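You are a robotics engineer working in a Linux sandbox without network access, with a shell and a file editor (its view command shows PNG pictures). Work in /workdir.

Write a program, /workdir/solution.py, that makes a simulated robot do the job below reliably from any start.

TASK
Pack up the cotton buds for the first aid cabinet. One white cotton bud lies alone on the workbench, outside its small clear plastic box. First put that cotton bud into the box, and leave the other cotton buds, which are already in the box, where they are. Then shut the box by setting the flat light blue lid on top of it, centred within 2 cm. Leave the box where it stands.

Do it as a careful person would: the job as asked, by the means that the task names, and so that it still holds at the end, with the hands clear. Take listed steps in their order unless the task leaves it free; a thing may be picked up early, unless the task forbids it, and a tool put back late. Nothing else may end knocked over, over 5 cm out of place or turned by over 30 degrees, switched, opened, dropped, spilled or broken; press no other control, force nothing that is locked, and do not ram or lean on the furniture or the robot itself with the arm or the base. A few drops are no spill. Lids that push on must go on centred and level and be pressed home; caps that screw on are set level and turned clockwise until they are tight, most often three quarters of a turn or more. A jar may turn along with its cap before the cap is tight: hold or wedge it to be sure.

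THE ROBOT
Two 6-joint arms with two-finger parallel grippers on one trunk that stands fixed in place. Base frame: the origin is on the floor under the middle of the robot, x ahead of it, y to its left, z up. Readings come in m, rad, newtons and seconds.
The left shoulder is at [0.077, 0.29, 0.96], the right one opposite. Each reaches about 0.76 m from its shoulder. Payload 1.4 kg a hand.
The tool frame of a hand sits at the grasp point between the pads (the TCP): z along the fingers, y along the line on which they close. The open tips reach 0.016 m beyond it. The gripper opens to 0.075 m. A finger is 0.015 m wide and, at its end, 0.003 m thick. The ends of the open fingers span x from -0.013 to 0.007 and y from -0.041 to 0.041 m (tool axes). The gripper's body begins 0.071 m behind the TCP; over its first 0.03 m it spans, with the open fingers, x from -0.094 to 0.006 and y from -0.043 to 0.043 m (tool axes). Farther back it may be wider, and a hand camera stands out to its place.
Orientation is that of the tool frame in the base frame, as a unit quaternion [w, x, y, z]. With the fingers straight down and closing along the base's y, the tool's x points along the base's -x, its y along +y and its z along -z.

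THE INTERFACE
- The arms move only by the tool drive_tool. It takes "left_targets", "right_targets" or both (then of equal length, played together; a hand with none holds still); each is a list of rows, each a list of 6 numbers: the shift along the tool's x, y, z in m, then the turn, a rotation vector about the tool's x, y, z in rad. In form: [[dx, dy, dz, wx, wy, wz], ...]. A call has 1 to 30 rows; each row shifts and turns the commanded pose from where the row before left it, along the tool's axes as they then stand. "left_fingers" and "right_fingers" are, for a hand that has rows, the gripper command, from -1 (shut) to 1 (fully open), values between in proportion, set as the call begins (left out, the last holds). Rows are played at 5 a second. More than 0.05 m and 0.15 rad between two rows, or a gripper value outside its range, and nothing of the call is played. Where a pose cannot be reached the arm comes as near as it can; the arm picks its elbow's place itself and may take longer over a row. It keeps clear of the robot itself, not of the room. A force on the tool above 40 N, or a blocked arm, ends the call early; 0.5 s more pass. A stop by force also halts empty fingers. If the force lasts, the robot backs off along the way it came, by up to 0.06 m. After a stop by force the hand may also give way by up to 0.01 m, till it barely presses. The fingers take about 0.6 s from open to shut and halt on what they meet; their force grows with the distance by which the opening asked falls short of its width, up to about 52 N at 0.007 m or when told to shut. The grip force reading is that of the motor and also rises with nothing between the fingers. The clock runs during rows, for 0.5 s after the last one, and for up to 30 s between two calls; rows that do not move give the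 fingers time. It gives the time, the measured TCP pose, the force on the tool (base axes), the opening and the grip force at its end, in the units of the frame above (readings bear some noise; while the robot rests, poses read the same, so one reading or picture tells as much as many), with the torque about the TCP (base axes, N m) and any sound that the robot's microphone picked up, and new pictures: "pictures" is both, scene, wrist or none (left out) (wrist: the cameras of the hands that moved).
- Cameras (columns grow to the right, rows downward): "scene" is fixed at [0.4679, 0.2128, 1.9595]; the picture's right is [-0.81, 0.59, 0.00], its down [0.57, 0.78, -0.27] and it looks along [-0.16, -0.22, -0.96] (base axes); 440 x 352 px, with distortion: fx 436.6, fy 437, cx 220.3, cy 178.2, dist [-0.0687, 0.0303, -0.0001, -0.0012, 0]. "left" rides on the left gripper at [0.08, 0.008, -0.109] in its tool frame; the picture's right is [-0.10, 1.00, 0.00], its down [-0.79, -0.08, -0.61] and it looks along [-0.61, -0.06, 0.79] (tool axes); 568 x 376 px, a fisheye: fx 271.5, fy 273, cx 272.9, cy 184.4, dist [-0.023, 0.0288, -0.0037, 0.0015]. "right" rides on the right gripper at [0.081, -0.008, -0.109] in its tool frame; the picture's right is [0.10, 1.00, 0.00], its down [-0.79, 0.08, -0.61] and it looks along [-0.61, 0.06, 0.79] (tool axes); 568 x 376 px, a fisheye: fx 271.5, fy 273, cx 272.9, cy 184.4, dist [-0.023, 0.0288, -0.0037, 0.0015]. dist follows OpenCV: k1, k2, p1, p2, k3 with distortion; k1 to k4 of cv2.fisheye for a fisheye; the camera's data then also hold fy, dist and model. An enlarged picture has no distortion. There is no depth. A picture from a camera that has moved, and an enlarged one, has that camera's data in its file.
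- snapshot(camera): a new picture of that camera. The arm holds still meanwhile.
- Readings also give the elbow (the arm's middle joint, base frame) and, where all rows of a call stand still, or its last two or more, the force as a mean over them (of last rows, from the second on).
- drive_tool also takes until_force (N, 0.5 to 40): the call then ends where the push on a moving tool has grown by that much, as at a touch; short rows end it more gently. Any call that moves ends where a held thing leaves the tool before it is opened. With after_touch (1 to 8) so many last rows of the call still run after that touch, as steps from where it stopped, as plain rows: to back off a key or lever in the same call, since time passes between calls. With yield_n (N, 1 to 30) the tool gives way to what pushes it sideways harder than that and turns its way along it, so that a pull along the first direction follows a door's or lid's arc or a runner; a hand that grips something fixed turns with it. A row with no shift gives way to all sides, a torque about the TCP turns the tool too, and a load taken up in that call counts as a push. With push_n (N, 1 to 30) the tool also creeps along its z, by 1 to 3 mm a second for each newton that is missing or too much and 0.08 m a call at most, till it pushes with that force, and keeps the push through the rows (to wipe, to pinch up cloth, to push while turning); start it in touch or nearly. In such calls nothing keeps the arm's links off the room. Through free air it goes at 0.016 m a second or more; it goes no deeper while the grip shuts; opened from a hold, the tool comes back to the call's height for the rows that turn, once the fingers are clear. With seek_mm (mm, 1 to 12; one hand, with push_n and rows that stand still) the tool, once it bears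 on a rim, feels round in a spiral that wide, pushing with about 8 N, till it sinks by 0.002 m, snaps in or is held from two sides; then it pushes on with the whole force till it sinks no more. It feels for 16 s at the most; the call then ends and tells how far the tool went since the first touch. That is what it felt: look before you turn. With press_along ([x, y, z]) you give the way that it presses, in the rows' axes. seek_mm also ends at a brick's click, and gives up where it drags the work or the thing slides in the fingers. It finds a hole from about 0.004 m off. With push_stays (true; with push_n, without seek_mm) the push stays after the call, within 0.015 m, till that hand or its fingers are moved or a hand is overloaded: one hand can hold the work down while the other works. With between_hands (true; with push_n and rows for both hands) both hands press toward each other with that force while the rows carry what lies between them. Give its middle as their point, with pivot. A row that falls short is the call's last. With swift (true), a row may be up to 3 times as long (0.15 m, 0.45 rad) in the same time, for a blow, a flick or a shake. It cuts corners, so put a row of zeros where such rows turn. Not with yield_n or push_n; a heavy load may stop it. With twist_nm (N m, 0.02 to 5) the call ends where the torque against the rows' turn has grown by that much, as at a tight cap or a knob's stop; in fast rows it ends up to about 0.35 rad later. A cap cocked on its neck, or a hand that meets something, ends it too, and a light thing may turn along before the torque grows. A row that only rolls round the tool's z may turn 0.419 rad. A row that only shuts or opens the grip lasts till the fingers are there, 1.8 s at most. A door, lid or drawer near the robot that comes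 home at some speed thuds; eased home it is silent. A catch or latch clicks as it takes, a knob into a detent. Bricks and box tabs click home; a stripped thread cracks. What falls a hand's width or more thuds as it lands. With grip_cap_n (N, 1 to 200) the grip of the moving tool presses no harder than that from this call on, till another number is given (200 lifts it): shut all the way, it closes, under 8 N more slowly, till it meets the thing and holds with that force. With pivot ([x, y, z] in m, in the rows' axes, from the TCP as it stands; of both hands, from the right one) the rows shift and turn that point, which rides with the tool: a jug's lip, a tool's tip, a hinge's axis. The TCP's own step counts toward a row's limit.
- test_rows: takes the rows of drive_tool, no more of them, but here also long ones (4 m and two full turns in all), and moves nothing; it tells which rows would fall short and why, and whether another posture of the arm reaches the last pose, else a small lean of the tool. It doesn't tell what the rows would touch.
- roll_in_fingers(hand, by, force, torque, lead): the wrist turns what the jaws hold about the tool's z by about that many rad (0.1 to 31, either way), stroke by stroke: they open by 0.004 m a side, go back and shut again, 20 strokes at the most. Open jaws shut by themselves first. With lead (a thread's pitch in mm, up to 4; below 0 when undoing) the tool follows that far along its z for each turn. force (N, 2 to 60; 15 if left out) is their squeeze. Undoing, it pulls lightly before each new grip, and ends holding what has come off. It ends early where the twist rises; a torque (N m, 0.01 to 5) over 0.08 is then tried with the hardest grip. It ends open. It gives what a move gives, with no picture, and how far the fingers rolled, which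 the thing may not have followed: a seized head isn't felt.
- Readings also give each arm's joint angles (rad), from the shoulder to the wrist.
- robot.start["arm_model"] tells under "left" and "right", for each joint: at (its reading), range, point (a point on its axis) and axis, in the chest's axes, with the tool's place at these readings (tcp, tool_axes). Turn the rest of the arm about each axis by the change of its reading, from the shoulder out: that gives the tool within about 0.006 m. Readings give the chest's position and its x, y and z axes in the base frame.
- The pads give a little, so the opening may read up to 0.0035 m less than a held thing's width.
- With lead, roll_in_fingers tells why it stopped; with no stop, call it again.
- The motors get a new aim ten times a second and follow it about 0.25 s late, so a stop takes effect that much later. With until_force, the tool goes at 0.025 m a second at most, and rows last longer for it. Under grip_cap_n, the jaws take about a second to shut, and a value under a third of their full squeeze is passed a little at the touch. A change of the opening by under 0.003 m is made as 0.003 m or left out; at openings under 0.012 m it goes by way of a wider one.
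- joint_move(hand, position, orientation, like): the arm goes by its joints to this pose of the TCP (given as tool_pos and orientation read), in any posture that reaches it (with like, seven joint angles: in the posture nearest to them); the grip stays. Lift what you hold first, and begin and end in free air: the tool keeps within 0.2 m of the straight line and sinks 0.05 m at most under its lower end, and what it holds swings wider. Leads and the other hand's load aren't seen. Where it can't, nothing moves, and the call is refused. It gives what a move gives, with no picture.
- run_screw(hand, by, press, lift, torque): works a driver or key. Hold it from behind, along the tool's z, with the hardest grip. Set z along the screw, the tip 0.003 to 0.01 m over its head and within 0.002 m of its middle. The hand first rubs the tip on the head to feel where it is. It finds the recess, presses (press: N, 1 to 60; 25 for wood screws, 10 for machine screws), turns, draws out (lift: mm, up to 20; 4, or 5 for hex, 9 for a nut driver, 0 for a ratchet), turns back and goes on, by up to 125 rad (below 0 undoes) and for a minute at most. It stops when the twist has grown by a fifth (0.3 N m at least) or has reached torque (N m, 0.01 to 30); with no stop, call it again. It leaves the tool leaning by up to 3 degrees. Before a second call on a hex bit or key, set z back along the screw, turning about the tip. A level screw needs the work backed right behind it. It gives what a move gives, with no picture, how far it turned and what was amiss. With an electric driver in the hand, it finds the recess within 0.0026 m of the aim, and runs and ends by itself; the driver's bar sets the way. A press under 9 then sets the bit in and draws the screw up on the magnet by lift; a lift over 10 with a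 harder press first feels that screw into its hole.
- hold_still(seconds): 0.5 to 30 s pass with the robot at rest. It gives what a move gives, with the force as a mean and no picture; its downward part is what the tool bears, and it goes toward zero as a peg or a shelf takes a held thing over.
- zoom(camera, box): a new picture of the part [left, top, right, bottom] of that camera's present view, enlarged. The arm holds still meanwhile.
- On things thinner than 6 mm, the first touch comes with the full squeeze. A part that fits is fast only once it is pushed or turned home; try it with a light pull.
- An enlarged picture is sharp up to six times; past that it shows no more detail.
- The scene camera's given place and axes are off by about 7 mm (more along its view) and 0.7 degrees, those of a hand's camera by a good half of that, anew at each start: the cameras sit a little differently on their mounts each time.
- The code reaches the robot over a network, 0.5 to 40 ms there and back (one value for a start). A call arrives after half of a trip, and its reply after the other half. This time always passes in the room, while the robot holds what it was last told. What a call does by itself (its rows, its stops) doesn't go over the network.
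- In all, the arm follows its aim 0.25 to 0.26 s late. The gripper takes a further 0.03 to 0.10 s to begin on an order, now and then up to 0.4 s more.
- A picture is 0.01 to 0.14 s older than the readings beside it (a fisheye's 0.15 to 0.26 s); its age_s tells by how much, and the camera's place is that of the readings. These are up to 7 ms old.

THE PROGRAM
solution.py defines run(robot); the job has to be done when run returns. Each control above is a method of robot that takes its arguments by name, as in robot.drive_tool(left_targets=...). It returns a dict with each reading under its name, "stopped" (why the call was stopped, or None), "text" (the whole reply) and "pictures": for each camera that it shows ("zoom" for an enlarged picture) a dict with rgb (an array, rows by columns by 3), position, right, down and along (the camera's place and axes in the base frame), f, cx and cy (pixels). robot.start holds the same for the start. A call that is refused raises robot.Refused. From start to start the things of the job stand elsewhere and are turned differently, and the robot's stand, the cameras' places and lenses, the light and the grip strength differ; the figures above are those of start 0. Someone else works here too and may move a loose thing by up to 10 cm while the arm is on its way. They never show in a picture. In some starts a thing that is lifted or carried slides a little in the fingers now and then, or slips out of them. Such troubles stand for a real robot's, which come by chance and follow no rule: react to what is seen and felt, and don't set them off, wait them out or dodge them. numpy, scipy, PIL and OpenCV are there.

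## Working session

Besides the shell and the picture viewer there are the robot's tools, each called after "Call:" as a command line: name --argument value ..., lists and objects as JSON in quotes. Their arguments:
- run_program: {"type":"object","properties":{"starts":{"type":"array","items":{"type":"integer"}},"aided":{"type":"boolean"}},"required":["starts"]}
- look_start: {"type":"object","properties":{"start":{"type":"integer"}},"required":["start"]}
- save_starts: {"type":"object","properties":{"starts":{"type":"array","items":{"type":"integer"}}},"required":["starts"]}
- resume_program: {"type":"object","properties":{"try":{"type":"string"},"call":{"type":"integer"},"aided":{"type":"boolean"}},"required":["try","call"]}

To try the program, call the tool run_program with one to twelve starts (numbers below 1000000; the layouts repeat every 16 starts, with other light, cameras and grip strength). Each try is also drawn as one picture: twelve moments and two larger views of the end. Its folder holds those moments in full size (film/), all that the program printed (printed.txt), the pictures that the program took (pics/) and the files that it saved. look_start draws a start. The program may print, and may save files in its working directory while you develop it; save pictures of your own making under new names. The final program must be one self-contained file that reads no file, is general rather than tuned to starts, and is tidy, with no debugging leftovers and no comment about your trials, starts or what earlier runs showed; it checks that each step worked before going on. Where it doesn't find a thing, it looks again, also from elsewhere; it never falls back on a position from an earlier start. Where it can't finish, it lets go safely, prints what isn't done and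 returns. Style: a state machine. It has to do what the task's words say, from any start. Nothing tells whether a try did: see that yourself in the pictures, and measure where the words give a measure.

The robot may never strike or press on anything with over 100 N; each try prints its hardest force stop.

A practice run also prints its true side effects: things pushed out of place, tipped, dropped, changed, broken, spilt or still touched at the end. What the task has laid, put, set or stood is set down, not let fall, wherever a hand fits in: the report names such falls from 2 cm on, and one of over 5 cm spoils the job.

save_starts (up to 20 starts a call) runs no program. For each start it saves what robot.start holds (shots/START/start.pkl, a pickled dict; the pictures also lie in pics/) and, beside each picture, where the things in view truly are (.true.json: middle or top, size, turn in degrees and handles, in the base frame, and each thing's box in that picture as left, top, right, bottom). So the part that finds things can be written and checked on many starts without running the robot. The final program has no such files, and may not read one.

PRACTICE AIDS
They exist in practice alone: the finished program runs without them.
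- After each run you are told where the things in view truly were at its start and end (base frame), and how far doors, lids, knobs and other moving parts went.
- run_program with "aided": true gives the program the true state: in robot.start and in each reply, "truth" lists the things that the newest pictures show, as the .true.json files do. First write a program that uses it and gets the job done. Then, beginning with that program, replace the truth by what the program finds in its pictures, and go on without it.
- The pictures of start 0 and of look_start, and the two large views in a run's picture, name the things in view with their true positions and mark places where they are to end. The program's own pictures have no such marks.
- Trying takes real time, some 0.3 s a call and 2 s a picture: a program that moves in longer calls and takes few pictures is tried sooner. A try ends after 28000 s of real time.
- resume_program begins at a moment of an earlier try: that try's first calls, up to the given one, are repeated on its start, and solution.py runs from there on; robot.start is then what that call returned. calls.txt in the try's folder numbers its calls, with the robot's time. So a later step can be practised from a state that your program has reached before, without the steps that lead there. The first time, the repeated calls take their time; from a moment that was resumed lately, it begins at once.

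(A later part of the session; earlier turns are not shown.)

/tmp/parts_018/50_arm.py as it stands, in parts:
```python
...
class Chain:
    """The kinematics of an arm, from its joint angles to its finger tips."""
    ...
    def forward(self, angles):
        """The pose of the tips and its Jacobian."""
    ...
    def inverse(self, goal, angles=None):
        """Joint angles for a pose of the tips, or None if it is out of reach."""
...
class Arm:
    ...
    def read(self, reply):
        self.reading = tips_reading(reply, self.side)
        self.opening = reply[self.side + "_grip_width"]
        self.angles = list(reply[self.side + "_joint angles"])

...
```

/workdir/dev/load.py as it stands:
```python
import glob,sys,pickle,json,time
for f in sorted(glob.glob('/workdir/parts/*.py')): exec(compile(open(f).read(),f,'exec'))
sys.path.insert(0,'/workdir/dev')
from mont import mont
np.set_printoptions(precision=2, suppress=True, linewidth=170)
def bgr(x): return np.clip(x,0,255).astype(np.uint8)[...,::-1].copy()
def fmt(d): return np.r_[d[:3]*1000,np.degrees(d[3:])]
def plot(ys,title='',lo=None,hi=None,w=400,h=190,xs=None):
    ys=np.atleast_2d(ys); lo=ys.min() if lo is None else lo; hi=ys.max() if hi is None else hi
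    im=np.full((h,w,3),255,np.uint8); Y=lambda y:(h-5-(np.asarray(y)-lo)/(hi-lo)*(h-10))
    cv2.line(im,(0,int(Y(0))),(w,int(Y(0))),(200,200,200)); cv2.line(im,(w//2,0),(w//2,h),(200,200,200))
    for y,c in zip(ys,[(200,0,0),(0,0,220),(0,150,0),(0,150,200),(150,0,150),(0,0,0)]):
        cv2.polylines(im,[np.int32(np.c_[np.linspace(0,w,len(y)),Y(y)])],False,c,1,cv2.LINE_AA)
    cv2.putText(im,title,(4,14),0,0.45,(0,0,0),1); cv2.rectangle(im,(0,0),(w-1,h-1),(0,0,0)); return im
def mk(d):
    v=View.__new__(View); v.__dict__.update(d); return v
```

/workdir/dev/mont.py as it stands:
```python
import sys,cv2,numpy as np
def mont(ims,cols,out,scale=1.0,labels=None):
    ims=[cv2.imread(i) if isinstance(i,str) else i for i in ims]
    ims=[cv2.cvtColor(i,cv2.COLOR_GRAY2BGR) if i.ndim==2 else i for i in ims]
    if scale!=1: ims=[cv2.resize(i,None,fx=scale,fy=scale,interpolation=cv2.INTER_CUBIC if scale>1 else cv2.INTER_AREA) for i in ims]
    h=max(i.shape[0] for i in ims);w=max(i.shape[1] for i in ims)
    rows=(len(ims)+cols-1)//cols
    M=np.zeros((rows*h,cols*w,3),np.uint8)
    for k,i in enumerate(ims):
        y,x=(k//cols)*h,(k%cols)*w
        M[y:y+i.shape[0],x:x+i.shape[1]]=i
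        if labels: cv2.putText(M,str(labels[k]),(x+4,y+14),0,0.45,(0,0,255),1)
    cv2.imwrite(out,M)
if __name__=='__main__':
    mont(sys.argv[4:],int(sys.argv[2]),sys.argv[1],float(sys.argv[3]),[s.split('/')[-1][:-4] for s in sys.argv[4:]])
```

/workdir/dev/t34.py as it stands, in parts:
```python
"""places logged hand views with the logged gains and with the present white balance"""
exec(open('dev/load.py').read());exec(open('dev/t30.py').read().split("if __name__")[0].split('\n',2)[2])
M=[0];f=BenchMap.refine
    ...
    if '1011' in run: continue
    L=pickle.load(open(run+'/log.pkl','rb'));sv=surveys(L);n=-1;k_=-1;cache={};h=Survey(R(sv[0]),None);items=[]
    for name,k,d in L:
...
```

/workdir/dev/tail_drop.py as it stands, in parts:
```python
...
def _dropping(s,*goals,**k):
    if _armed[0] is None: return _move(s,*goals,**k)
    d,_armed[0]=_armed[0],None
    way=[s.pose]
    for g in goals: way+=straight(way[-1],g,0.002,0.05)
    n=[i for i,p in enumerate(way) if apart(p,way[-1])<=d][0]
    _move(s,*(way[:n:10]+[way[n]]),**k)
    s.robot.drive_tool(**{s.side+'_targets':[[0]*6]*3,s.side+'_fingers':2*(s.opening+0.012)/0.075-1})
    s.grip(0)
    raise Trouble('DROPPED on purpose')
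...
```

Call:
run_program --starts '[1011,1009,1016,1017,1018,1019,1020,1021,1022,1023]' --aided true

```text
start 1011: the program ran to its end; ended at 249 s after 205 calls; force stops 0; side effects: none; picture: runs/023_start1011/film.png
truly, at the start (base frame, m): cotton bud middle [0.42, 0.15, 0.782], turned -60.0 degrees; cotton bud box middle [0.43, -0.07, 0.791], turned -90.0 degrees; cotton bud box lid middle [0.513, 0.067, 0.784], turned 0.0 degrees; cotton bud middle [0.409, -0.07, 0.784], turned -90.0 degrees; cotton bud middle [0.415, -0.071, 0.784], turned -90.0 degrees; cotton bud middle [0.421, -0.068, 0.784], turned -90.0 degrees; cotton bud middle [0.433, -0.07, 0.784], turned -90.0 degrees; cotton bud middle [0.439, -0.068, 0.784], turned -90.0 degrees; cotton bud middle [0.445, -0.072, 0.784], turned -90.0 degrees; cotton bud middle [0.451, -0.069, 0.784], turned -90.0 degrees; wax applicator middle [0.49, 0.22, 0.807], turned -90.0 degrees; bandage roll middle [0.54, -0.085, 0.805]; bandage roll middle [0.53, -0.01, 0.805]; wax tin middle [0.52, 0.35, 0.797], turned -90.0 degrees; box of gauze pads middle [0.65, 0.16, 0.832], turned -96.0 degrees; lid middle [0.65, -0.03, 0.87], turned -90.0 degrees
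truly, at the end (base frame, m): cotton bud box middle [0.429, -0.07, 0.791], turned -90.0 degrees; cotton bud box lid middle [0.429, -0.07, 0.8], turned -90.0 degrees; wax applicator middle [0.49, 0.22, 0.807], turned -90.0 degrees; bandage roll middle [0.528, -0.015, 0.805]; wax tin middle [0.52, 0.35, 0.797], turned -90.0 degrees; box of gauze pads middle [0.65, 0.16, 0.832], turned -96.0 degrees; bandage roll middle [0.54, -0.085, 0.805]; box of gauze pads middle [0.67, 0.27, 0.832], turned -82.0 degrees; antiseptic tube middle [0.67, 0.06, 0.836], turned -90.0 degrees; lid middle [0.65, -0.03, 0.87], turned -90.0 degrees; pill bottle middle [0.65, -0.03, 0.828], turned -90.0 degrees; screw tin middle [0.67, 0.44, 0.79], turned -98.0 degrees
Trouble: the cotton bud is no longer where it was
Done: the cotton bud is in the box and the lid is on.

start 1009: the program ran to its end; ended at 130 s after 125 calls; force stops 0; side effects: none; picture: runs/023_start1009/film.png
truly, at the start (base frame, m): cotton bud middle [0.37, 0.1, 0.782], turned -60.0 degrees; cotton bud box middle [0.38, -0.12, 0.791], turned -90.0 degrees; cotton bud box lid middle [0.493, 0.019, 0.784], turned 0.0 degrees; cotton bud middle [0.359, -0.12, 0.784], turned -90.0 degrees; cotton bud middle [0.365, -0.122, 0.784], turned -90.0 degrees; cotton bud middle [0.371, -0.118, 0.784], turned -90.0 degrees; wax applicator middle [0.44, 0.17, 0.807], turned -90.0 degrees; cotton bud middle [0.383, -0.121, 0.784], turned -90.0 degrees; cotton bud middle [0.389, -0.118, 0.784], turned -90.0 degrees; cotton bud middle [0.395, -0.122, 0.784], turned -90.0 degrees; cotton bud middle [0.401, -0.119, 0.784], turned -90.0 degrees; bandage roll middle [0.49, -0.135, 0.805]; bandage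 roll middle [0.48, -0.06, 0.805]; wax tin middle [0.47, 0.3, 0.797], turned -90.0 degrees; box of gauze pads middle [0.6, 0.11, 0.832], turned -96.0 degrees; lid middle [0.6, -0.08, 0.87], turned -90.0 degrees
truly, at the end (base frame, m): cotton bud middle [0.371, -0.123, 0.784], turned -89.0 degrees; cotton bud box middle [0.374, -0.124, 0.791], turned -90.0 degrees; cotton bud box lid middle [0.373, -0.124, 0.8], turned -90.0 degrees; spare shelf middle [0.38, 0.63, 0.789], turned -89.0 degrees; wax tin middle [0.47, 0.3, 0.797], turned -90.0 degrees; hinge middle [0.602, 0.526, 0.783], turned -80.0 degrees; wax applicator middle [0.44, 0.17, 0.807], turned -90.0 degrees; screw tin middle [0.62, 0.39, 0.79], turned -98.0 degrees; cotton bud middle [0.353, -0.124, 0.784], turned -90.0 degrees; hinge middle [0.6, 0.616, 0.783], turned -90.0 degrees; cotton bud middle [0.365, -0.122, 0.784], turned -90.0 degrees; cotton bud middle [0.377, -0.125, 0.784], turned -90.0 degrees; cotton bud middle [0.383, -0.123, 0.784], turned -90.0 degrees; cotton bud middle [0.395, -0.124, 0.784], turned -90.0 degrees
Done: the cotton bud is in the box and the lid is on.

start 1016: the program ran to its end; ended at 289 s after 189 calls; force stops 0; side effects: none; picture: runs/023_start1016/film.png
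truly, at the start (base frame, m): cotton bud middle [0.42, 0.1, 0.782], turned -60.0 degrees; cotton bud box middle [0.43, -0.12, 0.791], turned -90.0 degrees; cotton bud box lid middle [0.535, 0.054, 0.784], turned 0.0 degrees; cotton bud middle [0.409, -0.12, 0.784], turned -90.0 degrees; cotton bud middle [0.415, -0.122, 0.784], turned -90.0 degrees; cotton bud middle [0.421, -0.118, 0.784], turned -90.0 degrees; cotton bud middle [0.433, -0.121, 0.784], turned -90.0 degrees; cotton bud middle [0.439, -0.118, 0.784], turned -90.0 degrees; cotton bud middle [0.445, -0.122, 0.784], turned -90.0 degrees; cotton bud middle [0.451, -0.119, 0.784], turned -90.0 degrees; bandage roll middle [0.53, -0.06, 0.805]; bandage roll middle [0.54, -0.135, 0.805]; spare shelf middle [0.43, 0.63, 0.789], turned -89.0 degrees; wax tin middle [0.52, 0.3, 0.797], turned -90.0 degrees; lid middle [0.65, -0.08, 0.87], turned -90.0 degrees; pill bottle middle [0.65, -0.08, 0.828], turned -90.0 degrees
truly, at the end (base frame, m): cotton bud middle [0.421, -0.119, 0.784], turned -95.0 degrees; cotton bud box middle [0.425, -0.121, 0.791], turned -94.0 degrees; cotton bud box lid middle [0.439, -0.131, 0.804], turned -94.0 degrees; spare shelf middle [0.43, 0.63, 0.789], turned -89.0 degrees; wax tin middle [0.52, 0.3, 0.797], turned -90.0 degrees; wax applicator middle [0.49, 0.17, 0.807], turned -90.0 degrees; cotton bud middle [0.4, -0.12, 0.784], turned -94.0 degrees; cotton bud middle [0.405, -0.121, 0.784], turned -94.0 degrees; cotton bud middle [0.41, -0.118, 0.784], turned -94.0 degrees; cotton bud middle [0.434, -0.122, 0.784], turned -96.0 degrees; cotton bud middle [0.444, -0.124, 0.784], turned -95.0 degrees; cotton bud middle [0.44, -0.12, 0.784], turned -95.0 degrees; cotton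 bud middle [0.448, -0.122, 0.784], turned -95.0 degrees
Trouble: the cotton bud is no longer where it was
Not quite done: the lid lies on the box, but its skirt is not down all round.

start 1017: the program ran to its end; ended at 153 s after 128 calls; force stops 0; side effects: none; picture: runs/023_start1017/film.png
truly, at the start (base frame, m): cotton bud middle [0.42, 0.1, 0.782], turned -60.0 degrees; cotton bud box middle [0.43, -0.12, 0.791], turned -90.0 degrees; cotton bud box lid middle [0.505, 0.04, 0.784], turned 0.0 degrees; cotton bud middle [0.409, -0.12, 0.784], turned -90.0 degrees; cotton bud middle [0.415, -0.122, 0.784], turned -90.0 degrees; cotton bud middle [0.421, -0.118, 0.784], turned -90.0 degrees; cotton bud middle [0.433, -0.121, 0.784], turned -90.0 degrees; cotton bud middle [0.439, -0.118, 0.784], turned -90.0 degrees; cotton bud middle [0.445, -0.122, 0.784], turned -90.0 degrees; cotton bud middle [0.451, -0.119, 0.784], turned -90.0 degrees; bandage roll middle [0.54, -0.135, 0.805]; spare shelf middle [0.43, 0.63, 0.789], turned -89.0 degrees; bandage roll middle [0.53, -0.06, 0.805]; wax tin middle [0.52, 0.3, 0.797], turned -90.0 degrees; lid middle [0.65, -0.08, 0.87], turned -90.0 degrees; wax applicator middle [0.49, 0.17, 0.807], turned -90.0 degrees
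truly, at the end (base frame, m): cotton bud middle [0.429, -0.127, 0.784], turned -91.0 degrees; cotton bud box middle [0.433, -0.126, 0.791], turned -90.0 degrees; cotton bud box lid middle [0.438, -0.138, 0.805], turned -90.0 degrees; spare shelf middle [0.43, 0.63, 0.789], turned -89.0 degrees; wax tin middle [0.52, 0.3, 0.797], turned -90.0 degrees; wax applicator middle [0.49, 0.17, 0.807], turned -90.0 degrees; cotton bud middle [0.412, -0.126, 0.784], turned -90.0 degrees; cotton bud middle [0.418, -0.128, 0.784], turned -90.0 degrees; cotton bud middle [0.424, -0.124, 0.784], turned -90.0 degrees; cotton bud middle [0.436, -0.127, 0.784], turned -90.0 degrees
Not quite done: the lid lies on the box, but its skirt is not down all round.

start 1018: the program ran to its end; ended at 132 s after 120 calls; force stops 0; side effects: none; picture: runs/023_start1018/film.png
truly, at the start (base frame, m): cotton bud middle [0.42, 0.1, 0.782], turned -60.0 degrees; cotton bud box middle [0.43, -0.12, 0.791], turned -90.0 degrees; cotton bud box lid middle [0.528, 0.046, 0.784], turned 0.0 degrees; cotton bud middle [0.409, -0.12, 0.784], turned -90.0 degrees; cotton bud middle [0.415, -0.122, 0.784], turned -90.0 degrees; cotton bud middle [0.421, -0.118, 0.784], turned -90.0 degrees; wax applicator middle [0.49, 0.17, 0.807], turned -90.0 degrees; cotton bud middle [0.433, -0.121, 0.784], turned -90.0 degrees; cotton bud middle [0.439, -0.118, 0.784], turned -90.0 degrees; cotton bud middle [0.445, -0.122, 0.784], turned -90.0 degrees; cotton bud middle [0.451, -0.119, 0.784], turned -90.0 degrees; bandage roll middle [0.54, -0.135, 0.805]; bandage roll middle [0.53, -0.06, 0.805]; wax tin middle [0.52, 0.3, 0.797], turned -90.0 degrees; box of gauze pads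 middle [0.65, 0.11, 0.832], turned -96.0 degrees; lid middle [0.65, -0.08, 0.87], turned -90.0 degrees
truly, at the end (base frame, m): cotton bud middle [0.429, -0.122, 0.784], turned -91.0 degrees; cotton bud box middle [0.431, -0.122, 0.791], turned -90.0 degrees; cotton bud box lid middle [0.432, -0.122, 0.8], turned -90.0 degrees; spare shelf middle [0.43, 0.63, 0.789], turned -89.0 degrees; wax tin middle [0.52, 0.3, 0.797], turned -90.0 degrees; wax applicator middle [0.49, 0.17, 0.807], turned -90.0 degrees; cotton bud middle [0.41, -0.121, 0.784], turned -90.0 degrees; cotton bud middle [0.416, -0.123, 0.784], turned -90.0 degrees; cotton bud middle [0.422, -0.12, 0.784], turned -90.0 degrees; cotton bud middle [0.434, -0.122, 0.784], turned -90.0 degrees
Done: the cotton bud is in the box and the lid is on.

start 1019: the program ran to its end; ended at 161 s after 152 calls; force stops 0; side effects: none; picture: runs/023_start1019/film.png
truly, at the start (base frame, m): cotton bud middle [0.42, 0.1, 0.782], turned -60.0 degrees; cotton bud box middle [0.43, -0.12, 0.791], turned -90.0 degrees; cotton bud box lid middle [0.56, -0.001, 0.784], turned 0.0 degrees; cotton bud middle [0.409, -0.12, 0.784], turned -90.0 degrees; cotton bud middle [0.415, -0.122, 0.784], turned -90.0 degrees; cotton bud middle [0.421, -0.118, 0.784], turned -90.0 degrees; cotton bud middle [0.433, -0.121, 0.784], turned -90.0 degrees; cotton bud middle [0.439, -0.118, 0.784], turned -90.0 degrees; cotton bud middle [0.445, -0.122, 0.784], turned -90.0 degrees; cotton bud middle [0.451, -0.119, 0.784], turned -90.0 degrees; spare shelf middle [0.43, 0.63, 0.789], turned -89.0 degrees; bandage roll middle [0.54, -0.135, 0.805]; bandage roll middle [0.53, -0.06, 0.805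]; wax tin middle [0.52, 0.3, 0.797], turned -90.0 degrees; lid middle [0.65, -0.08, 0.87], turned -90.0 degrees; wax applicator middle [0.49, 0.17, 0.807], turned -90.0 degrees
truly, at the end (base frame, m): cotton bud middle [0.425, -0.115, 0.784], turned -91.0 degrees; cotton bud box middle [0.428, -0.118, 0.791], turned -91.0 degrees; cotton bud box lid middle [0.428, -0.118, 0.8], turned 89.0 degrees; spare shelf middle [0.43, 0.63, 0.789], turned -89.0 degrees; wax tin middle [0.52, 0.3, 0.797], turned -90.0 degrees; wax applicator middle [0.49, 0.17, 0.807], turned -90.0 degrees; cotton bud middle [0.407, -0.118, 0.784], turned -91.0 degrees; cotton bud middle [0.413, -0.119, 0.784], turned -91.0 degrees
Trouble: the cotton bud is no longer where it was
Done: the cotton bud is in the box and the lid is on.

start 1020: the program ran to its end; ended at 223 s after 146 calls; force stops 0; side effects: none; picture: runs/023_start1020/film.png
truly, at the start (base frame, m): cotton bud middle [0.42, 0.15, 0.782], turned -60.0 degrees; cotton bud box middle [0.43, -0.07, 0.791], turned -90.0 degrees; cotton bud box lid middle [0.541, 0.116, 0.784], turned 0.0 degrees; cotton bud middle [0.409, -0.07, 0.784], turned -90.0 degrees; cotton bud middle [0.415, -0.072, 0.784], turned -90.0 degrees; cotton bud middle [0.421, -0.068, 0.784], turned -90.0 degrees; cotton bud middle [0.433, -0.071, 0.784], turned -90.0 degrees; cotton bud middle [0.439, -0.068, 0.784], turned -90.0 degrees; cotton bud middle [0.445, -0.072, 0.784], turned -90.0 degrees; cotton bud middle [0.451, -0.069, 0.784], turned -90.0 degrees; bandage roll middle [0.54, -0.085, 0.805]; bandage roll middle [0.53, -0.01, 0.805]; spare shelf middle [0.43, 0.68, 0.789], turned -89.0 degrees;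 wax tin middle [0.52, 0.35, 0.797], turned -90.0 degrees; lid middle [0.65, -0.03, 0.87], turned -90.0 degrees; pill bottle middle [0.65, -0.03, 0.828], turned -90.0 degrees
truly, at the end (base frame, m): cotton bud box middle [0.428, -0.073, 0.791], turned -90.0 degrees; cotton bud box lid middle [0.428, -0.074, 0.8], turned -90.0 degrees; spare shelf middle [0.43, 0.68, 0.789], turned -89.0 degrees; wax tin middle [0.52, 0.35, 0.797], turned -90.0 degrees; wax applicator middle [0.49, 0.22, 0.807], turned -90.0 degrees; brass screw middle [0.651, 0.414, 0.786], turned 176.0 degrees; brass screw middle [0.657, 0.441, 0.786], turned 67.0 degrees
Trouble: the cotton bud is no longer where it was
Done: the cotton bud is in the box and the lid is on.

start 1021: the program ran to its end; ended at 139 s after 129 calls; force stops 0; side effects: none; picture: runs/023_start1021/film.png
truly, at the start (base frame, m): cotton bud middle [0.42, 0.1, 0.782], turned -60.0 degrees; cotton bud box middle [0.43, -0.12, 0.791], turned -90.0 degrees; cotton bud box lid middle [0.523, 0.099, 0.784], turned 0.0 degrees; cotton bud middle [0.409, -0.12, 0.784], turned -90.0 degrees; cotton bud middle [0.415, -0.122, 0.784], turned -90.0 degrees; cotton bud middle [0.421, -0.118, 0.784], turned -90.0 degrees; wax applicator middle [0.49, 0.17, 0.807], turned -90.0 degrees; cotton bud middle [0.433, -0.121, 0.784], turned -90.0 degrees; cotton bud middle [0.439, -0.118, 0.784], turned -90.0 degrees; cotton bud middle [0.445, -0.122, 0.784], turned -90.0 degrees; cotton bud middle [0.451, -0.119, 0.784], turned -90.0 degrees; bandage roll middle [0.54, -0.135, 0.805]; bandage roll middle [0.53, -0.06, 0.805]; wax tin middle [0.52, 0.3, 0.797], turned -90.0 degrees; box of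 gauze pads middle [0.65, 0.11, 0.832], turned -96.0 degrees; lid middle [0.65, -0.08, 0.87], turned -90.0 degrees
truly, at the end (base frame, m): cotton bud middle [0.429, -0.119, 0.784], turned -92.0 degrees; cotton bud box middle [0.432, -0.122, 0.791], turned -90.0 degrees; cotton bud box lid middle [0.442, -0.134, 0.804], turned -91.0 degrees; spare shelf middle [0.43, 0.63, 0.789], turned -89.0 degrees; wax tin middle [0.52, 0.3, 0.797], turned -90.0 degrees; wax applicator middle [0.49, 0.17, 0.807], turned -90.0 degrees; cotton bud middle [0.411, -0.122, 0.784], turned -90.0 degrees; cotton bud middle [0.417, -0.123, 0.784], turned -90.0 degrees; cotton bud middle [0.423, -0.12, 0.784], turned -90.0 degrees; cotton bud middle [0.435, -0.122, 0.784], turned -90.0 degrees; cotton bud middle [0.447, -0.124, 0.784], turned -90.0 degrees; cotton bud middle [0.441, -0.12, 0.784], turned -90.0 degrees
Not quite done: the lid lies on the box, but its skirt is not down all round.

start 1022: the program ran to its end; ended at 153 s after 131 calls; force stops 0; side effects: none; picture: runs/023_start1022/film.png
truly, at the start (base frame, m): cotton bud middle [0.37, 0.1, 0.782], turned -60.0 degrees; cotton bud box middle [0.38, -0.12, 0.791], turned -90.0 degrees; cotton bud box lid middle [0.49, 0.068, 0.784], turned 0.0 degrees; cotton bud middle [0.359, -0.12, 0.784], turned -90.0 degrees; cotton bud middle [0.365, -0.122, 0.784], turned -90.0 degrees; cotton bud middle [0.371, -0.118, 0.784], turned -90.0 degrees; cotton bud middle [0.383, -0.121, 0.784], turned -90.0 degrees; cotton bud middle [0.389, -0.118, 0.784], turned -90.0 degrees; cotton bud middle [0.395, -0.122, 0.784], turned -90.0 degrees; cotton bud middle [0.401, -0.119, 0.784], turned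 -90.0 degrees; wax applicator middle [0.44, 0.17, 0.807], turned -90.0 degrees; bandage roll middle [0.49, -0.135, 0.805]; bandage roll middle [0.48, -0.06, 0.805]; wax tin middle [0.47, 0.3, 0.797], turned -90.0 degrees; lid middle [0.6, -0.08, 0.87], turned -90.0 degrees; box of gauze pads middle [0.6, 0.11, 0.832], turned -96.0 degrees
truly, at the end (base frame, m): cotton bud middle [0.374, -0.126, 0.784], turned -91.0 degrees; cotton bud box middle [0.377, -0.126, 0.791], turned -90.0 degrees; cotton bud box lid middle [0.38, -0.137, 0.805], turned -90.0 degrees; spare shelf middle [0.38, 0.63, 0.789], turned -89.0 degrees; wax tin middle [0.47, 0.3, 0.797], turned -90.0 degrees; hinge middle [0.602, 0.526, 0.783], turned -80.0 degrees; cotton bud middle [0.356, -0.126, 0.784], turned -90.0 degrees; cotton bud middle [0.362, -0.127, 0.784], turned -90.0 degrees; wax applicator middle [0.44, 0.17, 0.807], turned -90.0 degrees; cotton bud middle [0.368, -0.124, 0.784], turned -90.0 degrees; cotton bud middle [0.38, -0.126, 0.784], turned -90.0 degrees; cotton bud middle [0.392, -0.128, 0.784], turned -90.0 degrees; cotton bud middle [0.386, -0.124, 0.784], turned -90.0 degrees; cotton bud middle [0.398, -0.125, 0.784], turned -90.0 degrees; hinge middle [0.6, 0.616, 0.783], turned -90.0 degrees; screw tin middle [0.62, 0.39, 0.79], turned -98.0 degrees
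Not quite done: the lid lies on the box, but its skirt is not down all round.

start 1023: the program ran to its end; ended at 125 s after 113 calls; force stops 0; side effects: none; picture: runs/023_start1023/film.png
truly, at the start (base frame, m): cotton bud middle [0.42, 0.1, 0.782], turned -60.0 degrees; cotton bud box middle [0.43, -0.12, 0.791], turned -90.0 degrees; cotton bud box lid middle [0.457, 0.007, 0.784], turned 0.0 degrees; cotton bud middle [0.409, -0.12, 0.784], turned -90.0 degrees; cotton bud middle [0.415, -0.122, 0.784], turned -90.0 degrees; cotton bud middle [0.421, -0.118, 0.784], turned -90.0 degrees; cotton bud middle [0.433, -0.121, 0.784], turned -90.0 degrees; cotton bud middle [0.439, -0.118, 0.784], turned -90.0 degrees; cotton bud middle [0.445, -0.122, 0.784], turned -90.0 degrees; cotton bud middle [0.451, -0.119, 0.784], turned -90.0 degrees; bandage roll middle [0.54, -0.135, 0.805]; bandage roll middle [0.53, -0.06, 0.805]; spare shelf middle [0.43, 0.63, 0.789], turned -89.0 degrees; wax tin middle [0.52, 0.3, 0.797], turned -90.0 degrees; lid middle [0.65, -0.08, 0.87], turned -90.0 degrees; pill bottle middle [0.65, -0.08, 0.828], turned -90.0 degrees
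truly, at the end (base frame, m): cotton bud middle [0.427, -0.119, 0.784], turned -89.0 degrees; cotton bud box middle [0.43, -0.119, 0.791], turned -90.0 degrees; cotton bud box lid middle [0.431, -0.12, 0.8], turned -90.0 degrees; spare shelf middle [0.43, 0.63, 0.789], turned -89.0 degrees; wax tin middle [0.52, 0.3, 0.797], turned -90.0 degrees; wax applicator middle [0.49, 0.17, 0.807], turned -90.0 degrees; cotton bud middle [0.409, -0.119, 0.784], turned -90.0 degrees; cotton bud middle [0.415, -0.121, 0.784], turned -90.0 degrees; cotton bud middle [0.421, -0.117, 0.784], turned -90.0 degrees; cotton bud middle [0.433, -0.12, 0.784], turned -90.0 degrees
Done: the cotton bud is in the box and the lid is on.
```

```bash
cd /workdir; for s in 1017 1021; do echo "--- $s"; sed -n '/== hook_lid/,$p' runs/023_start$s/out.txt | grep -v "lid-goal" | sed 's/  */ /g' | cut -c1-165 | head -42; done
```

```text
--- 1017
[81 108s] == hook_lid
[83 108s] look 0.80 off [-5.59 0.57 -4.87 1.12 -0.69 -0.09] d [ 0.47 1.65 -2.64 0.3 -0.54 0.66] z 39.9 w 0.0593
[83 108s] lid [ 424.9 -121.39 824.4 0.6 -0.72 -89.37] d [-0.07 -0.23 -0.02 0.03 -0.07 -0.05] [1. 1. 0.93 0.97]
[83 108s] REL lid me [ 2.13 2.53 42.08] true [ 3. 2. 42.] bias [-0.87 0.53 0.08] tilt 1 box [0.43, -0.12, 0.791] -90.0 0
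[83 108s] stands True
[84 112s] glide [-5.57 0.61 -2.48 -5.66 -7.75 -1.39] err [-3.12 2.3 -7.39 0.64 0.56 0.14]
[85 113s] glide [ 3.12 -2.3 7.39 -0.64 -0.56 -0.14] err [ 0.66 -1.29 -0.51 -0.04 -0.18 -0.08]
[87 114s] look 0.77 off [-6.17 0.47 -5.58 1.04 -0.54 -0.1 ] d [-0.58 -0.11 -0.72 -0.08 0.15 -0.01] z 36.2 w 0.0593
[87 114s] lid [ 418.82 -121.66 820.44 1.71 -11.22 -90.51] d [ 0.17 -0.09 -0.08 -0.13 0.37 0. ] [0.97 0.93 0.87 0.97]
[87 114s] REL lid me [-3.95 2.25 38.12] true [-3. 1. 38.] bias [-0.95 1.25 0.12] tilt 10 box [0.43, -0.12, 0.791] -90.0 0
[88 116s] glide [-0.22 1.49 -7.19 0.25 -0.34 0.08] err [-0.79 1.79 -2.13 0.03 0.08 0.2 ]
[89 117s] glide [ 0.79 -1.79 2.13 -0.03 -0.08 -0.2 ] err [ 0.4 -1.89 1.71 -0.26 -0.33 -0.02]
[90 119s] glide [-0.4 1.89 -1.71 0.26 0.33 0.02] err [-2.18 1.45 -2.05 0.26 0.33 -0.04]
[91 120s] glide [ 2.18 -1.45 2.05 -0.26 -0.33 0.04] err [-1.01 -0.03 -0.22 -0.02 0.05 -0.13]
[93 121s] look 0.75 off [-6.29 -0.14 -5.46 1.06 -0.48 -0.2 ] d [-0.12 -0.61 0.12 0.02 0.06 -0.1 ] z 28.9 w 0.0593
[93 121s] lid [ 417.45 -120.84 813.15 2.04 -11.19 -90.69] d [-0. -0.01 -0. -0.01 0.03 -0.01] [1. 1. 0.9 1. ]
[93 121s] REL lid me [-5.32 3.07 30.84] true [-5. 2. 31.] bias [-0.32 1.07 -0.16] tilt 10 box [0.43, -0.12, 0.791] -90.0 0
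[93 121s] == shut_lid
[94 123s] glide [ 5.28 -3.6 -0.4 0.01 -0.14 0.24] err [ 0.48 -1.21 2.61 -0.08 -0. 0.06]
[96 124s] look 0.75 off [-6.5 -0.15 -5.63 1.01 -0.46 0.01] d [-0.21 -0. -0.17 -0.05 0.02 0.2 ] z 30.6 w 0.0593
[96 124s] lid [ 422.98 -125.35 814.93 2.11 -11.38 -90.3 ] d [-0.01 0.11 0.04 0.04 0.01 -0.04] [0.97 0.93 0.9 1. ]
[96 124s] REL lid me [ 0.2 -1.43 32.61] true [-1. 0. 33.] bias [ 1.2 -1.43 -0.39] tilt 10 box [0.432, -0.122, 0.791] -90.0 0
[97 126s] glide [ 1.66 -1.61 -13.17 5.95 8.54 -0.15] err [-0.53 -1.35 6.17 -0.65 0.09 0.19]
[99 127s] look 0.76 off [-6.04 -0.12 -5.2 1.15 -0.71 -0.22] d [ 0.46 0.03 0.44 0.14 -0.25 -0.23] z 23.8 w 0.0593
[99 127s] lid [ 425.34 -128.5 808.24 -0.09 -0.61 -90.8 ] d [-0.06 0.12 0.01 0.06 -0.16 -0.03] [0.97 1. 1. 1. ]
[99 127s] REL lid me [ 2.57 -4.59 25.92] true [ 1. -2. 26.] bias [ 1.57 -2.59 -0.08] tilt 0 box [0.432, -0.123, 0.791] -90.0 0
[100 129s] glide [ 0.96 -0.88 -8.32 0.45 0.32 0.08] err [ 0.44 -0.92 8.62 -0.45 -0.32 -0.08]
[102 130s] look 0.73 off [-5.94 0.3 -5.3 1.28 -0.75 -0.29] d [ 0.1 0.42 -0.11 0.13 -0.04 -0.06] z 23.8 w 0.0593
[102 130s] lid [ 426.86 -129.91 808.24 0.04 -0.49 -90.84] d [ 0.03 -0.02 0.01 0.03 0.03 0.03] [0.97 1. 1. 1. ]
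[102 130s] REL lid me [ 4.09 -6. 25.92] true [ 3. -3. 26.] bias [ 1.09 -3. -0.08] tilt 0 box [0.432, -0.123, 0.791] -90.0 0
[103 133s] glide [ 0.11 -0.25 4.68 -5.56 -8.18 0.12] err [ 0.96 -1.76 4.66 -0.43 -0.07 -0.14]
[105 134s] look 0.71 off [-6.24 0.15 -5.4 1.03 -0.56 -0.09] d [-0.3 -0.15 -0.1 -0.25 0.19 0.19] z 33.1 w 0.0593
[105 134s] lid [ 427.05 -131.39 817.39 1.49 -11.65 -90.3 ] d [ 0.03 -0.03 -0.01 -0.01 0.09 0.03] [0.97 0.97 0.87 1. ]
[105 134s] REL lid me [ 4.28 -7.48 35.08] true [ 2. -4. 35.] bias [ 2.28 -3.48 0.08] tilt 10 box [0.433, -0.124, 0.791] -90.0 0
[106 137s] glide [ 1.67 -1.69 -15.65 6.52 8.31 -0.15] err [ 0.54 -2.61 5.93 -0.95 -0.36 -0.04]
[108 137s] look 0.73 off [-6.03 -0.23 -5.37 1.14 -0.56 -0.15] d [ 0.21 -0.38 0.03 0.11 -0. -0.06] z 23.8 w 0.0593
[108 137s] lid [ 430.53 -136.42 808.31 -0.27 -0.97 -90.82] d [-0.03 0.11 0.03 0.05 -0.07 0. ] [1. 1. 1. 0.9]
[108 137s] REL lid me [ 7.76 -12.51 25.99] true [ 5. -8. 26.] bias [ 2.76 -4.51 -0.01] tilt 1 box [0.433, -0.125, 0.791] -90.0 0
[109 139s] glide [ 0.98 -0.88 -8.4 0.79 0.44 0.1 ] err [ 2.16 -2.97 8.61 -0.97 -0.57 0.02]
[111 140s] look 0.75 off [-6.05 -0.1 -5.47 1.4 -0.62 -0.29] d [-0.02 0.13 -0.1 0.26 -0.05 -0.14] z 23.7 w 0.0593
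[111 140s] lid [ 433.9 -139.88 808.26 0.05 -1.04 -90.78] d [-0.03 0.07 0.05 0.07 -0.07 0.07] [1. 0.93 0.97 0.8 ]
[111 140s] REL lid me [ 11.13 -15.96 25.94] true [ 7. -10. 26.] bias [ 4.13 -5.96 -0.06] tilt 1 box [0.434, -0.126, 0.791] -90.0 0
--- 1021
[78 91s] == hook_lid
[80 92s] look 0.82 off [ 9.81 2.85 -10.85 1.85 -1.08 -2.34] d [ 6.23 2.34 -3.14 -0.39 -2.18 0.64] z 42.7 w 0.0593
[80 92s] lid [ 440.24 -120.47 821.78 -0.74 -4.91 -89.03] d [-0.12 -0.29 -2.18 -2.7 0.04 0.12] [1. 1. 1. 0.9]
[80 92s] REL lid me [ 7.21 3.31 42.36] true [ 7. 3. 42.] bias [0.21 0.31 0.36] tilt 4 box [0.43, -0.12, 0.791] -90.0 0
[80 92s] stands True
[81 96s] glide [-11.84 0.27 -1.57 -2.08 -5.97 -1.12] err [-1.63 1.71 -2.1 0.39 0.27 0.13]
[82 98s] glide [ 1.63 -1.71 2.1 -0.39 -0.27 -0.13] err [ 1.29 -0.59 0.77 -0.39 -0.13 0.12]
[84 98s] look 0.82 off [ 7.82 1.35 -11.54 2.22 -1.3 -2.53] d [-1.99 -1.5 -0.69 0.36 -0.22 -0.2 ] z 41.1 w 0.0593
[84 98s] lid [ 428.14 -121.98 818.89 2.36 -11.37 -90.27] d [ 0.05 0.09 0.04 0.01 0.14 -0.01] [0.93 1. 1. 0.9 ]
[84 98s] REL lid me [-4.89 1.8 39.46] true [-5. 2. 40.] bias [ 0.11 -0.2 -0.54] tilt 11 box [0.43, -0.12, 0.791] -90.0 0
[85 100s] glide [ 0.78 1.89 -0.01 -0.04 0.16 0.19] err [-1.5 1.55 -1.72 0.16 0.33 0.01]
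[86 101s] glide [ 1.5 -1.55 1.72 -0.16 -0.33 -0.01] err [ 0.27 -0.52 0.61 -0.1 0.08 -0.02]
[88 102s] look 0.80 off [ 7.38 1.49 -11.72 2.11 -1.17 -2.59] d [-0.44 0.14 -0.18 -0.11 0.13 -0.06] z 41.4 w 0.0593
[88 102s] lid [ 428.69 -120.47 819.11 2.06 -11.32 -90.08] d [-0.01 -0.02 0. -0.01 -0.06 0.03] [0.93 1. 1. 0.9 ]
[88 102s] REL lid me [-4.35 3.31 39.68] true [-4. 3. 40.] bias [-0.35 0.31 -0.32] tilt 10 box [0.43, -0.12, 0.791] -90.0 0
[89 104s] glide [ 0.14 0.38 -8.83 0.14 -0.06 0.02] err [-0.32 -0.2 0.5 0.21 0.34 -0.16]
[91 105s] look 0.78 off [ 7.71 1.83 -11.48 2.28 -1.3 -2.61] d [ 0.33 0.34 0.24 0.17 -0.13 -0.01] z 33.2 w 0.0593
[91 105s] lid [ 429. -120. 811.2 2.33 -10.81 -90.31] d [-0.03 -0.04 -0.04 -0. 0. -0.02] [0.97 1. 1. 0.93]
[91 105s] REL lid me [-4.03 3.78 31.77] true [-4. 3. 32.] bias [-0.03 0.78 -0.23] tilt 10 box [0.43, -0.12, 0.791] -90.0 0
[91 105s] == shut_lid
[92 107s] glide [ 4.11 -4.33 -1.1 -0.38 -0.21 0.2 ] err [ 2.04 -1.77 4.87 -0.43 -0.23 0.14]
[94 108s] look 0.80 off [ 7.45 0.81 -11.27 2.28 -1.33 -2.71] d [-0.27 -1.01 0.21 -0. -0.03 -0.1 ] z 37.0 w 0.0593
[94 108s] lid [ 434.54 -127.08 814.5 2.1 -11.82 -89.98] d [ 0.01 0.01 0.02 -0. -0.02 0.02] [0.93 1. 1. 0.9 ]
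[94 108s] REL lid me [ 1.5 -3.3 35.08] true [ 1. -1. 35.] bias [ 0.5 -2.3 0.08] tilt 11 box [0.431, -0.122, 0.791] -90.0 0
[95 111s] glide [ 2.07 -1.84 -19.3 6.21 8.84 -0.07] err [ 0.21 -0.12 6.62 -0.47 -0.01 0.15]
[97 112s] look 0.76 off [ 7.68 0.75 -10.96 1.79 -0.95 -2.77] d [ 0.23 -0.06 0.31 -0.49 0.38 -0.06] z 24.8 w 0.0593
[97 112s] lid [ 437.53 -129.59 805.65 -0.91 -0.49 -90.22] d [-0.02 -0.08 0.07 0.06 0.04 -0.02] [1. 1. 0.97 0.6 ]
[97 112s] REL lid me [ 4.49 -5.81 26.22] true [ 3. -4. 26.] bias [ 1.49 -1.81 0.22] tilt 1 box [0.431, -0.122, 0.791] -90.0 0
[98 113s] glide [ 0.71 -1. -9.16 0.89 -0.27 -0.12] err [ 0.89 -1.35 8.55 -0.75 -0.13 -0.1 ]
[100 114s] look 0.76 off [ 8.91 2.45 -10.99 1.77 -1.02 -2.63] d [ 1.23 1.7 -0.03 -0.02 -0.07 0.13] z 23.9 w 0.0593
[100 114s] lid [ 440.15 -130.39 805.18 0.09 -0.37 -90.24] d [-0.02 0.07 0.4 0.59 -0.08 0.07] [0.97 1. 1. 0.6 ]
[100 114s] REL lid me [ 7.11 -6.6 25.76] true [ 5. -5. 26.] bias [ 2.11 -1.6 -0.24] tilt 0 box [0.432, -0.122, 0.791] -90.0 0
[101 117s] glide [-0.41 -0.17 8.13 -5.59 -8.28 -0.1 ] err [-0.31 1.97 -2.48 0.06 0.28 0.14]
[103 118s] look 0.79 off [ 9.12 2.69 -11.97 2.43 -1.21 -2.44] d [ 0.21 0.24 -0.98 0.66 -0.2 0.2 ] z 28.7 w 0.0593
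[103 118s] lid [ 439.19 -127.85 806.97 2.77 -10.6 -89.75] d [0.04 0.07 0.03 0.03 0.01 0.06] [0.93 1. 1. 0.9 ]
[103 118s] REL lid me [ 6.16 -4.06 27.54] true [ 6. -3. 28.] bias [ 0.16 -1.06 -0.46] tilt 10 box [0.431, -0.121, 0.791] -90.0 0
[104 120s] glide [ 0.31 -2.38 3.35 -0.74 -0.08 -0.4 ] err [ 1.05 1.59 -3.9 0.11 0.15 -0.01]
[106 120s] look 0.79 off [ 7.29 1.24 -12.07 2.3 -1.3 -2.64] d [-1.84 -1.45 -0.11 -0.13 -0.09 -0.2 ] z 28.2 w 0.0593
[106 120s] lid [ 438.98 -130.19 806.17 2.32 -11.04 -90.32] d [-0.02 -0.05 0.08 0.17 0.08 -0.04] [0.97 1. 0.97 0.93]
[106 120s] REL lid me [ 5.94 -6.4 26.74] true [ 4. -6. 27.] bias [ 1.94 -0.4 -0.26] tilt 10 box [0.432, -0.121, 0.791] -90.0 0
[107 123s] glide [ 2.36 -1.53 -10.56 5.57 8.48 0.24] err [ 1.3 -1.05 5.31 -0.37 -0.57 0.03]
[109 124s] look 0.77 off [ 7.59 0.96 -11.19 1.87 -1.2 -2.63] d [ 0.3 -0.28 0.88 -0.43 0.11 0.01] z 23.9 w 0.0593
```

```bash
cd /workdir; cat > dev/t37.py <<'EOF'
exec(open('dev/load.py').read());import re
np.set_printoptions(precision=0,formatter={'float':lambda x:'%4.0f'%x})
rows=[]
for run in sorted(sum((glob.glob('runs/'+a) for a in sys.argv[1:]),[])):
    L=pickle.load(open(run+'/log.pkl','rb'));T=open(run+'/out.txt').read().splitlines()
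    idx=[i for i,l in enumerate(T) if '== shut_lid' in l]
    if not idx: continue
    i=idx[0];call=int(T[i][1:].split()[0]);n=-1
    rel=[l for l in T[:i] if 'REL lid' in l][-1:]+[l for l in T[i:] if 'REL lid' in l][:2]
    tr=[np.array(l.split('true [')[1].split(']')[0].split(),float) for l in rel]
    grip=[l for l in T[:i] if '  grip' in l][-1].split('lean')[1].split('cpu')[0]
    for name,k,d in L:
        if name!='note': n+=1
        if name=='drive_tool': f=d
        if name=='note' and k['tag']=='glide' and n==call+1:
            side,r0,aim,r1,leads,_=d;c=Chain(L[0][2],side);q0=c.inverse(r0);qa=c.inverse(aim,q0);q1=c.inverse(r1,qa)
            w=((qa-q0>0).astype(int),np.arange(6))
            rows.append(((r1-aim)[2,3]*1e3,run[5:].replace('start',''),side[0],grip,'z',[int(t[2]) for t in tr],'trav',(qa-q0)*1e3,'lead',leads[w]*1e3*(abs(qa-q0)>.001),'err',(q1-qa)*1e3))
rows.sort(key=lambda r:-r[0])
for r in rows: print('%.1f'%r[0],*r[1:])
EOF
python dev/t37.py '015_*' '017_*' '018_*' '023_*' | sed 's/ slide//'
```

```text
4.9 023_1021 l  35 32  z [32, 35, 26] trav [  -0   21  -30    0    1    4] lead [  -0   13  -13    0    0    3] err [  -1   -2  -12    5   -0    3]
4.3 023_1016 l  35 0  z [32, 34, 26] trav [  -1   25  -32    0   -1    1] lead [  -5   14  -20    0   -0    0] err [  -2    2  -16    2   -5   -2]
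2.6 023_1017 l  35 0  z [31, 33, 26] trav [  -1   22  -38   14    3    2] lead [ -10   13  -18   16    3    5] err [   1   -1   -9    8    0    2]
1.8 023_1022 l  35 16  z [32, 33, 28] trav [  13   -3   12  -16    2   15] lead [   5  -25    8   -4    8    2] err [  -2   -3   -1    1    1   -0]
1.2 018_1010 l  35 0  z [30, 31, 21] trav [  -1   17  -31    8    2    0] lead [  -0   14  -13    7    3    0] err [  -1    0   -5    2    2    0]
0.4 017_13 r  30 0  z [31, 31, 21] trav [  13   -9   18  -11    1   10] lead [   5  -21    6   -4    0    3] err [  -1   -4    5   -8   -1    1]
0.3 018_1013 l  35 0  z [30, 30, 20] trav [  -2   20  -40   24    0   -2] lead [  -4   12   -7    9    0   -7] err [   1   -6   10   -8    2    2]
0.2 023_1011 l  30 -32  z [31, 30, 20] trav [  10   -5   12  -15    1   13] lead [   8  -19    1   -4    9    6] err [   2    2   -5    1    5    0]
-0.1 017_7 l  30 -32  z [31, 30, 20] trav [  12   -1    2   -7    8   15] lead [   7  -15    3   -4    7    5] err [   0    2   -4    5   -1   -1]
-0.3 023_1018 l  35 0  z [30, 30, 20] trav [  -4   19  -35   12   -4    1] lead [  -6   17  -11    7   -7    0] err [   0    0   -1    5    0   -2]
-0.6 017_14 l  25 -24  z [33, 30, 23] trav [  11   -1    9  -14    3   13] lead [   8   -0   -0   -1    5    6] err [  -1   -3    8   -5    3    2]
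-1.0 017_12 l  30 0  z [32, 29, 31] trav [  10   -1   11  -20    6   14] lead [   4  -20    3  -11    5    6] err [  -3    2    0    1   -4   -3]
-1.2 017_0 l  35 0  z [32, 29, 20] trav [   9    1    2   -9    5   14] lead [   7   11    4   -7    3    7] err [  -1    3   -0   -2   -2    1]
-1.4 018_1009 l  35 0  z [31, 30, 20] trav [  15   -8   17  -21   11   13] lead [   5  -18    9  -11    2    3] err [   0   -5   15   -7    1    1]
-1.5 018_1014 l  35 0  z [30, 29, 20] trav [   1   19  -38   20    0    3] lead [   0   16  -10    8    0    4] err [  -2    4   -4    6    1    0]
-1.5 018_1011 l  35 -32  z [33, 31, 31] trav [  12   -7   16  -16    7   16] lead [   5  -19    4   -4    3    3] err [  -4    4   -0   -1   -3    5]
-1.6 018_1012 l  35 -32  z [31, 29, 21] trav [  13   -4    9  -12    5   11] lead [   5  -21    3   -6    3    1] err [  -2   -1   11  -14   -4    2]
-1.6 023_1009 l  35 0  z [30, 29, 20] trav [  12   -5    7  -13    4   14] lead [   7  -21   14  -20    5   10] err [   1    2    4   -7   -3    2]
-1.7 018_1015 l  30 -32  z [31, 28, 20] trav [   7   -2   10  -19    2   14] lead [   5  -17    8   -6    5    8] err [  -1   -0    8   -6   -2    3]
-1.7 023_1023 l  35 0  z [31, 28, 22] trav [   1   22  -34    3    3   -0] lead [   0   13   -1    5    2   -0] err [   0    3   -2    8   -1    1]
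-2.2 023_1019 r  35 24  z [32, 29, 29] trav [  12  -10   23  -27    2   24] lead [   4  -19   13  -14    5    6] err [  -5    6   -0    4   -1   -9]
-2.2 023_1020 l  30 0  z [31, 27, 20] trav [  13  -11   28  -30    5    9] lead [   6  -16    6  -10    5    4] err [   1   -0   10  -12    0    2]
-3.1 018_1008 l  35 -8  z [32, 28, 29] trav [  -1   23  -33    8   -3    2] lead [  -7   19   -4    1   -7    2] err [   1   -1   10    2   -0   -0]
```

```bash
cd /workdir; cat > dev/t38.py <<'EOF'
exec(open('dev/load.py').read())
D=[]
for run in sorted(sum((glob.glob('runs/'+a) for a in sys.argv[1:]),[])):
    L=pickle.load(open(run+'/log.pkl','rb'));ch={s:Chain(L[0][2],s) for s in('left','right')};t0=t1=0
    for name,k,d in L:
        if name!='note' and 'time' in d: t0,t1=t1,d['time']
        if name=='drive_tool': kw=k;rep=d
        if name=='note' and k['tag']=='glide':
            side,r0,aim,r1,leads,kk=d;c=ch[side];q0=c.inverse(r0);qa=c.inverse(aim,q0);q1=c.inverse(r1,qa)
            if q1 is None: continue
            tr=qa-q0;w=((tr>0).astype(int),np.arange(6));lead=leads[w]*(abs(tr)>.001)
            D.append(dict(run=run[5:],side=side,free=kk.get('free',True),tr=tr,lead=lead,err=q1-qa,q=qa,J=c.forward(qa)[1],w=rep[side+'_grip_width'],rows=len(kw[side+'_targets']),t=t1,z=(r1-aim)[2,3]))
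pickle.dump(D,open('dev/glides.pkl','wb'))
EOF
python dev/t38.py '01[5-8]_*' '023_*'; cat > /tmp/g.py <<'EOF'
import pickle,numpy as np
np.set_printoptions(precision=1,suppress=True,linewidth=170)
D=[d for d in pickle.load(open('/workdir/dev/glides.pkl','rb')) if d['free'] and d['side']=='left'];print(len(D))
tr,lead,err=(np.array([d[k] for d in D])*1e3 for k in('tr','lead','err'));run=np.array([d['run'] for d in D]);lag=lead-err;mv=np.abs(tr+err)>1.0
for j in range(4):
  for s in(-1,1):
    o=[]
    for lo,hi in((1,4),(4,8),(8,16),(16,32),(32,64),(64,999)):
        m=(tr[:,j]*s>lo)&(tr[:,j]*s<=hi)
        o.append('%3d:%5.1f±%3.1f'%(m.sum(),np.median(lag[m,j]) if m.any() else 0,lag[m,j].std() if m.any() else 0))
    m=(tr[:,j]*s>4);res=np.concatenate([lag[m&(run==r),j]-lag[m&(run==r),j].mean() for r in set(run[m])])
    print(j,s,*o,'| within %.1f total %.1f err rms %.1f'%(res.std(),lag[m,j].std(),np.sqrt((err[m,j]**2).mean())))
print('z err mm',np.std([d['z'] for d in D])*1e3)
EOF
python /tmp/g.py
```

```text
598
0 -1 127: -5.6±2.3  50: -5.5±2.3  26: -6.0±1.7   2: -6.6±0.7   2: -5.7±0.2  18: -5.8±2.1 | within 1.2 total 2.1 err rms 1.9
0 1 101:  5.7±1.9  27:  6.5±2.0  14:  6.0±1.5   6:  7.0±1.6   1:  2.8±0.0   0:  0.0±0.0 | within 1.1 total 1.9 err rms 2.2
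1 -1  55:-16.4±2.9  43:-19.9±3.4  22:-20.5±4.6   6:-19.8±3.6  16:-19.7±3.1  77:-16.1±3.7 | within 3.7 total 4.1 err rms 4.2
1 1  52: 14.0±4.3  58: 13.9±5.3  71: 14.6±5.2  37: 13.7±3.8  77: 12.4±3.9  17: 13.4±3.6 | within 4.2 total 4.7 err rms 4.6
2 -1  50: -8.4±9.2  55:-10.9±8.6  38:-12.1±7.9  14:-11.3±9.0  83:-10.8±5.1  16: -6.4±7.7 | within 5.6 total 7.3 err rms 5.6
2 1  47:  4.5±6.0  50:  4.4±7.3  72:  5.4±10.5 100:  4.4±6.2  33:  6.9±9.5  17:  1.8±5.1 | within 6.2 total 8.2 err rms 7.2
3 -1  50: -6.1±6.0  53: -5.5±5.8  32: -4.8±8.6  56: -7.5±5.8 124: -7.8±6.0  36: -7.0±5.6 | within 4.9 total 6.3 err rms 5.4
3 1  42:  4.0±6.6  46:  6.0±8.3  18:  8.8±6.5   6:  8.1±6.7   7:  8.0±2.4  90:  7.5±5.0 | within 4.9 total 6.2 err rms 5.2
z err mm 1.8903899034760494
```

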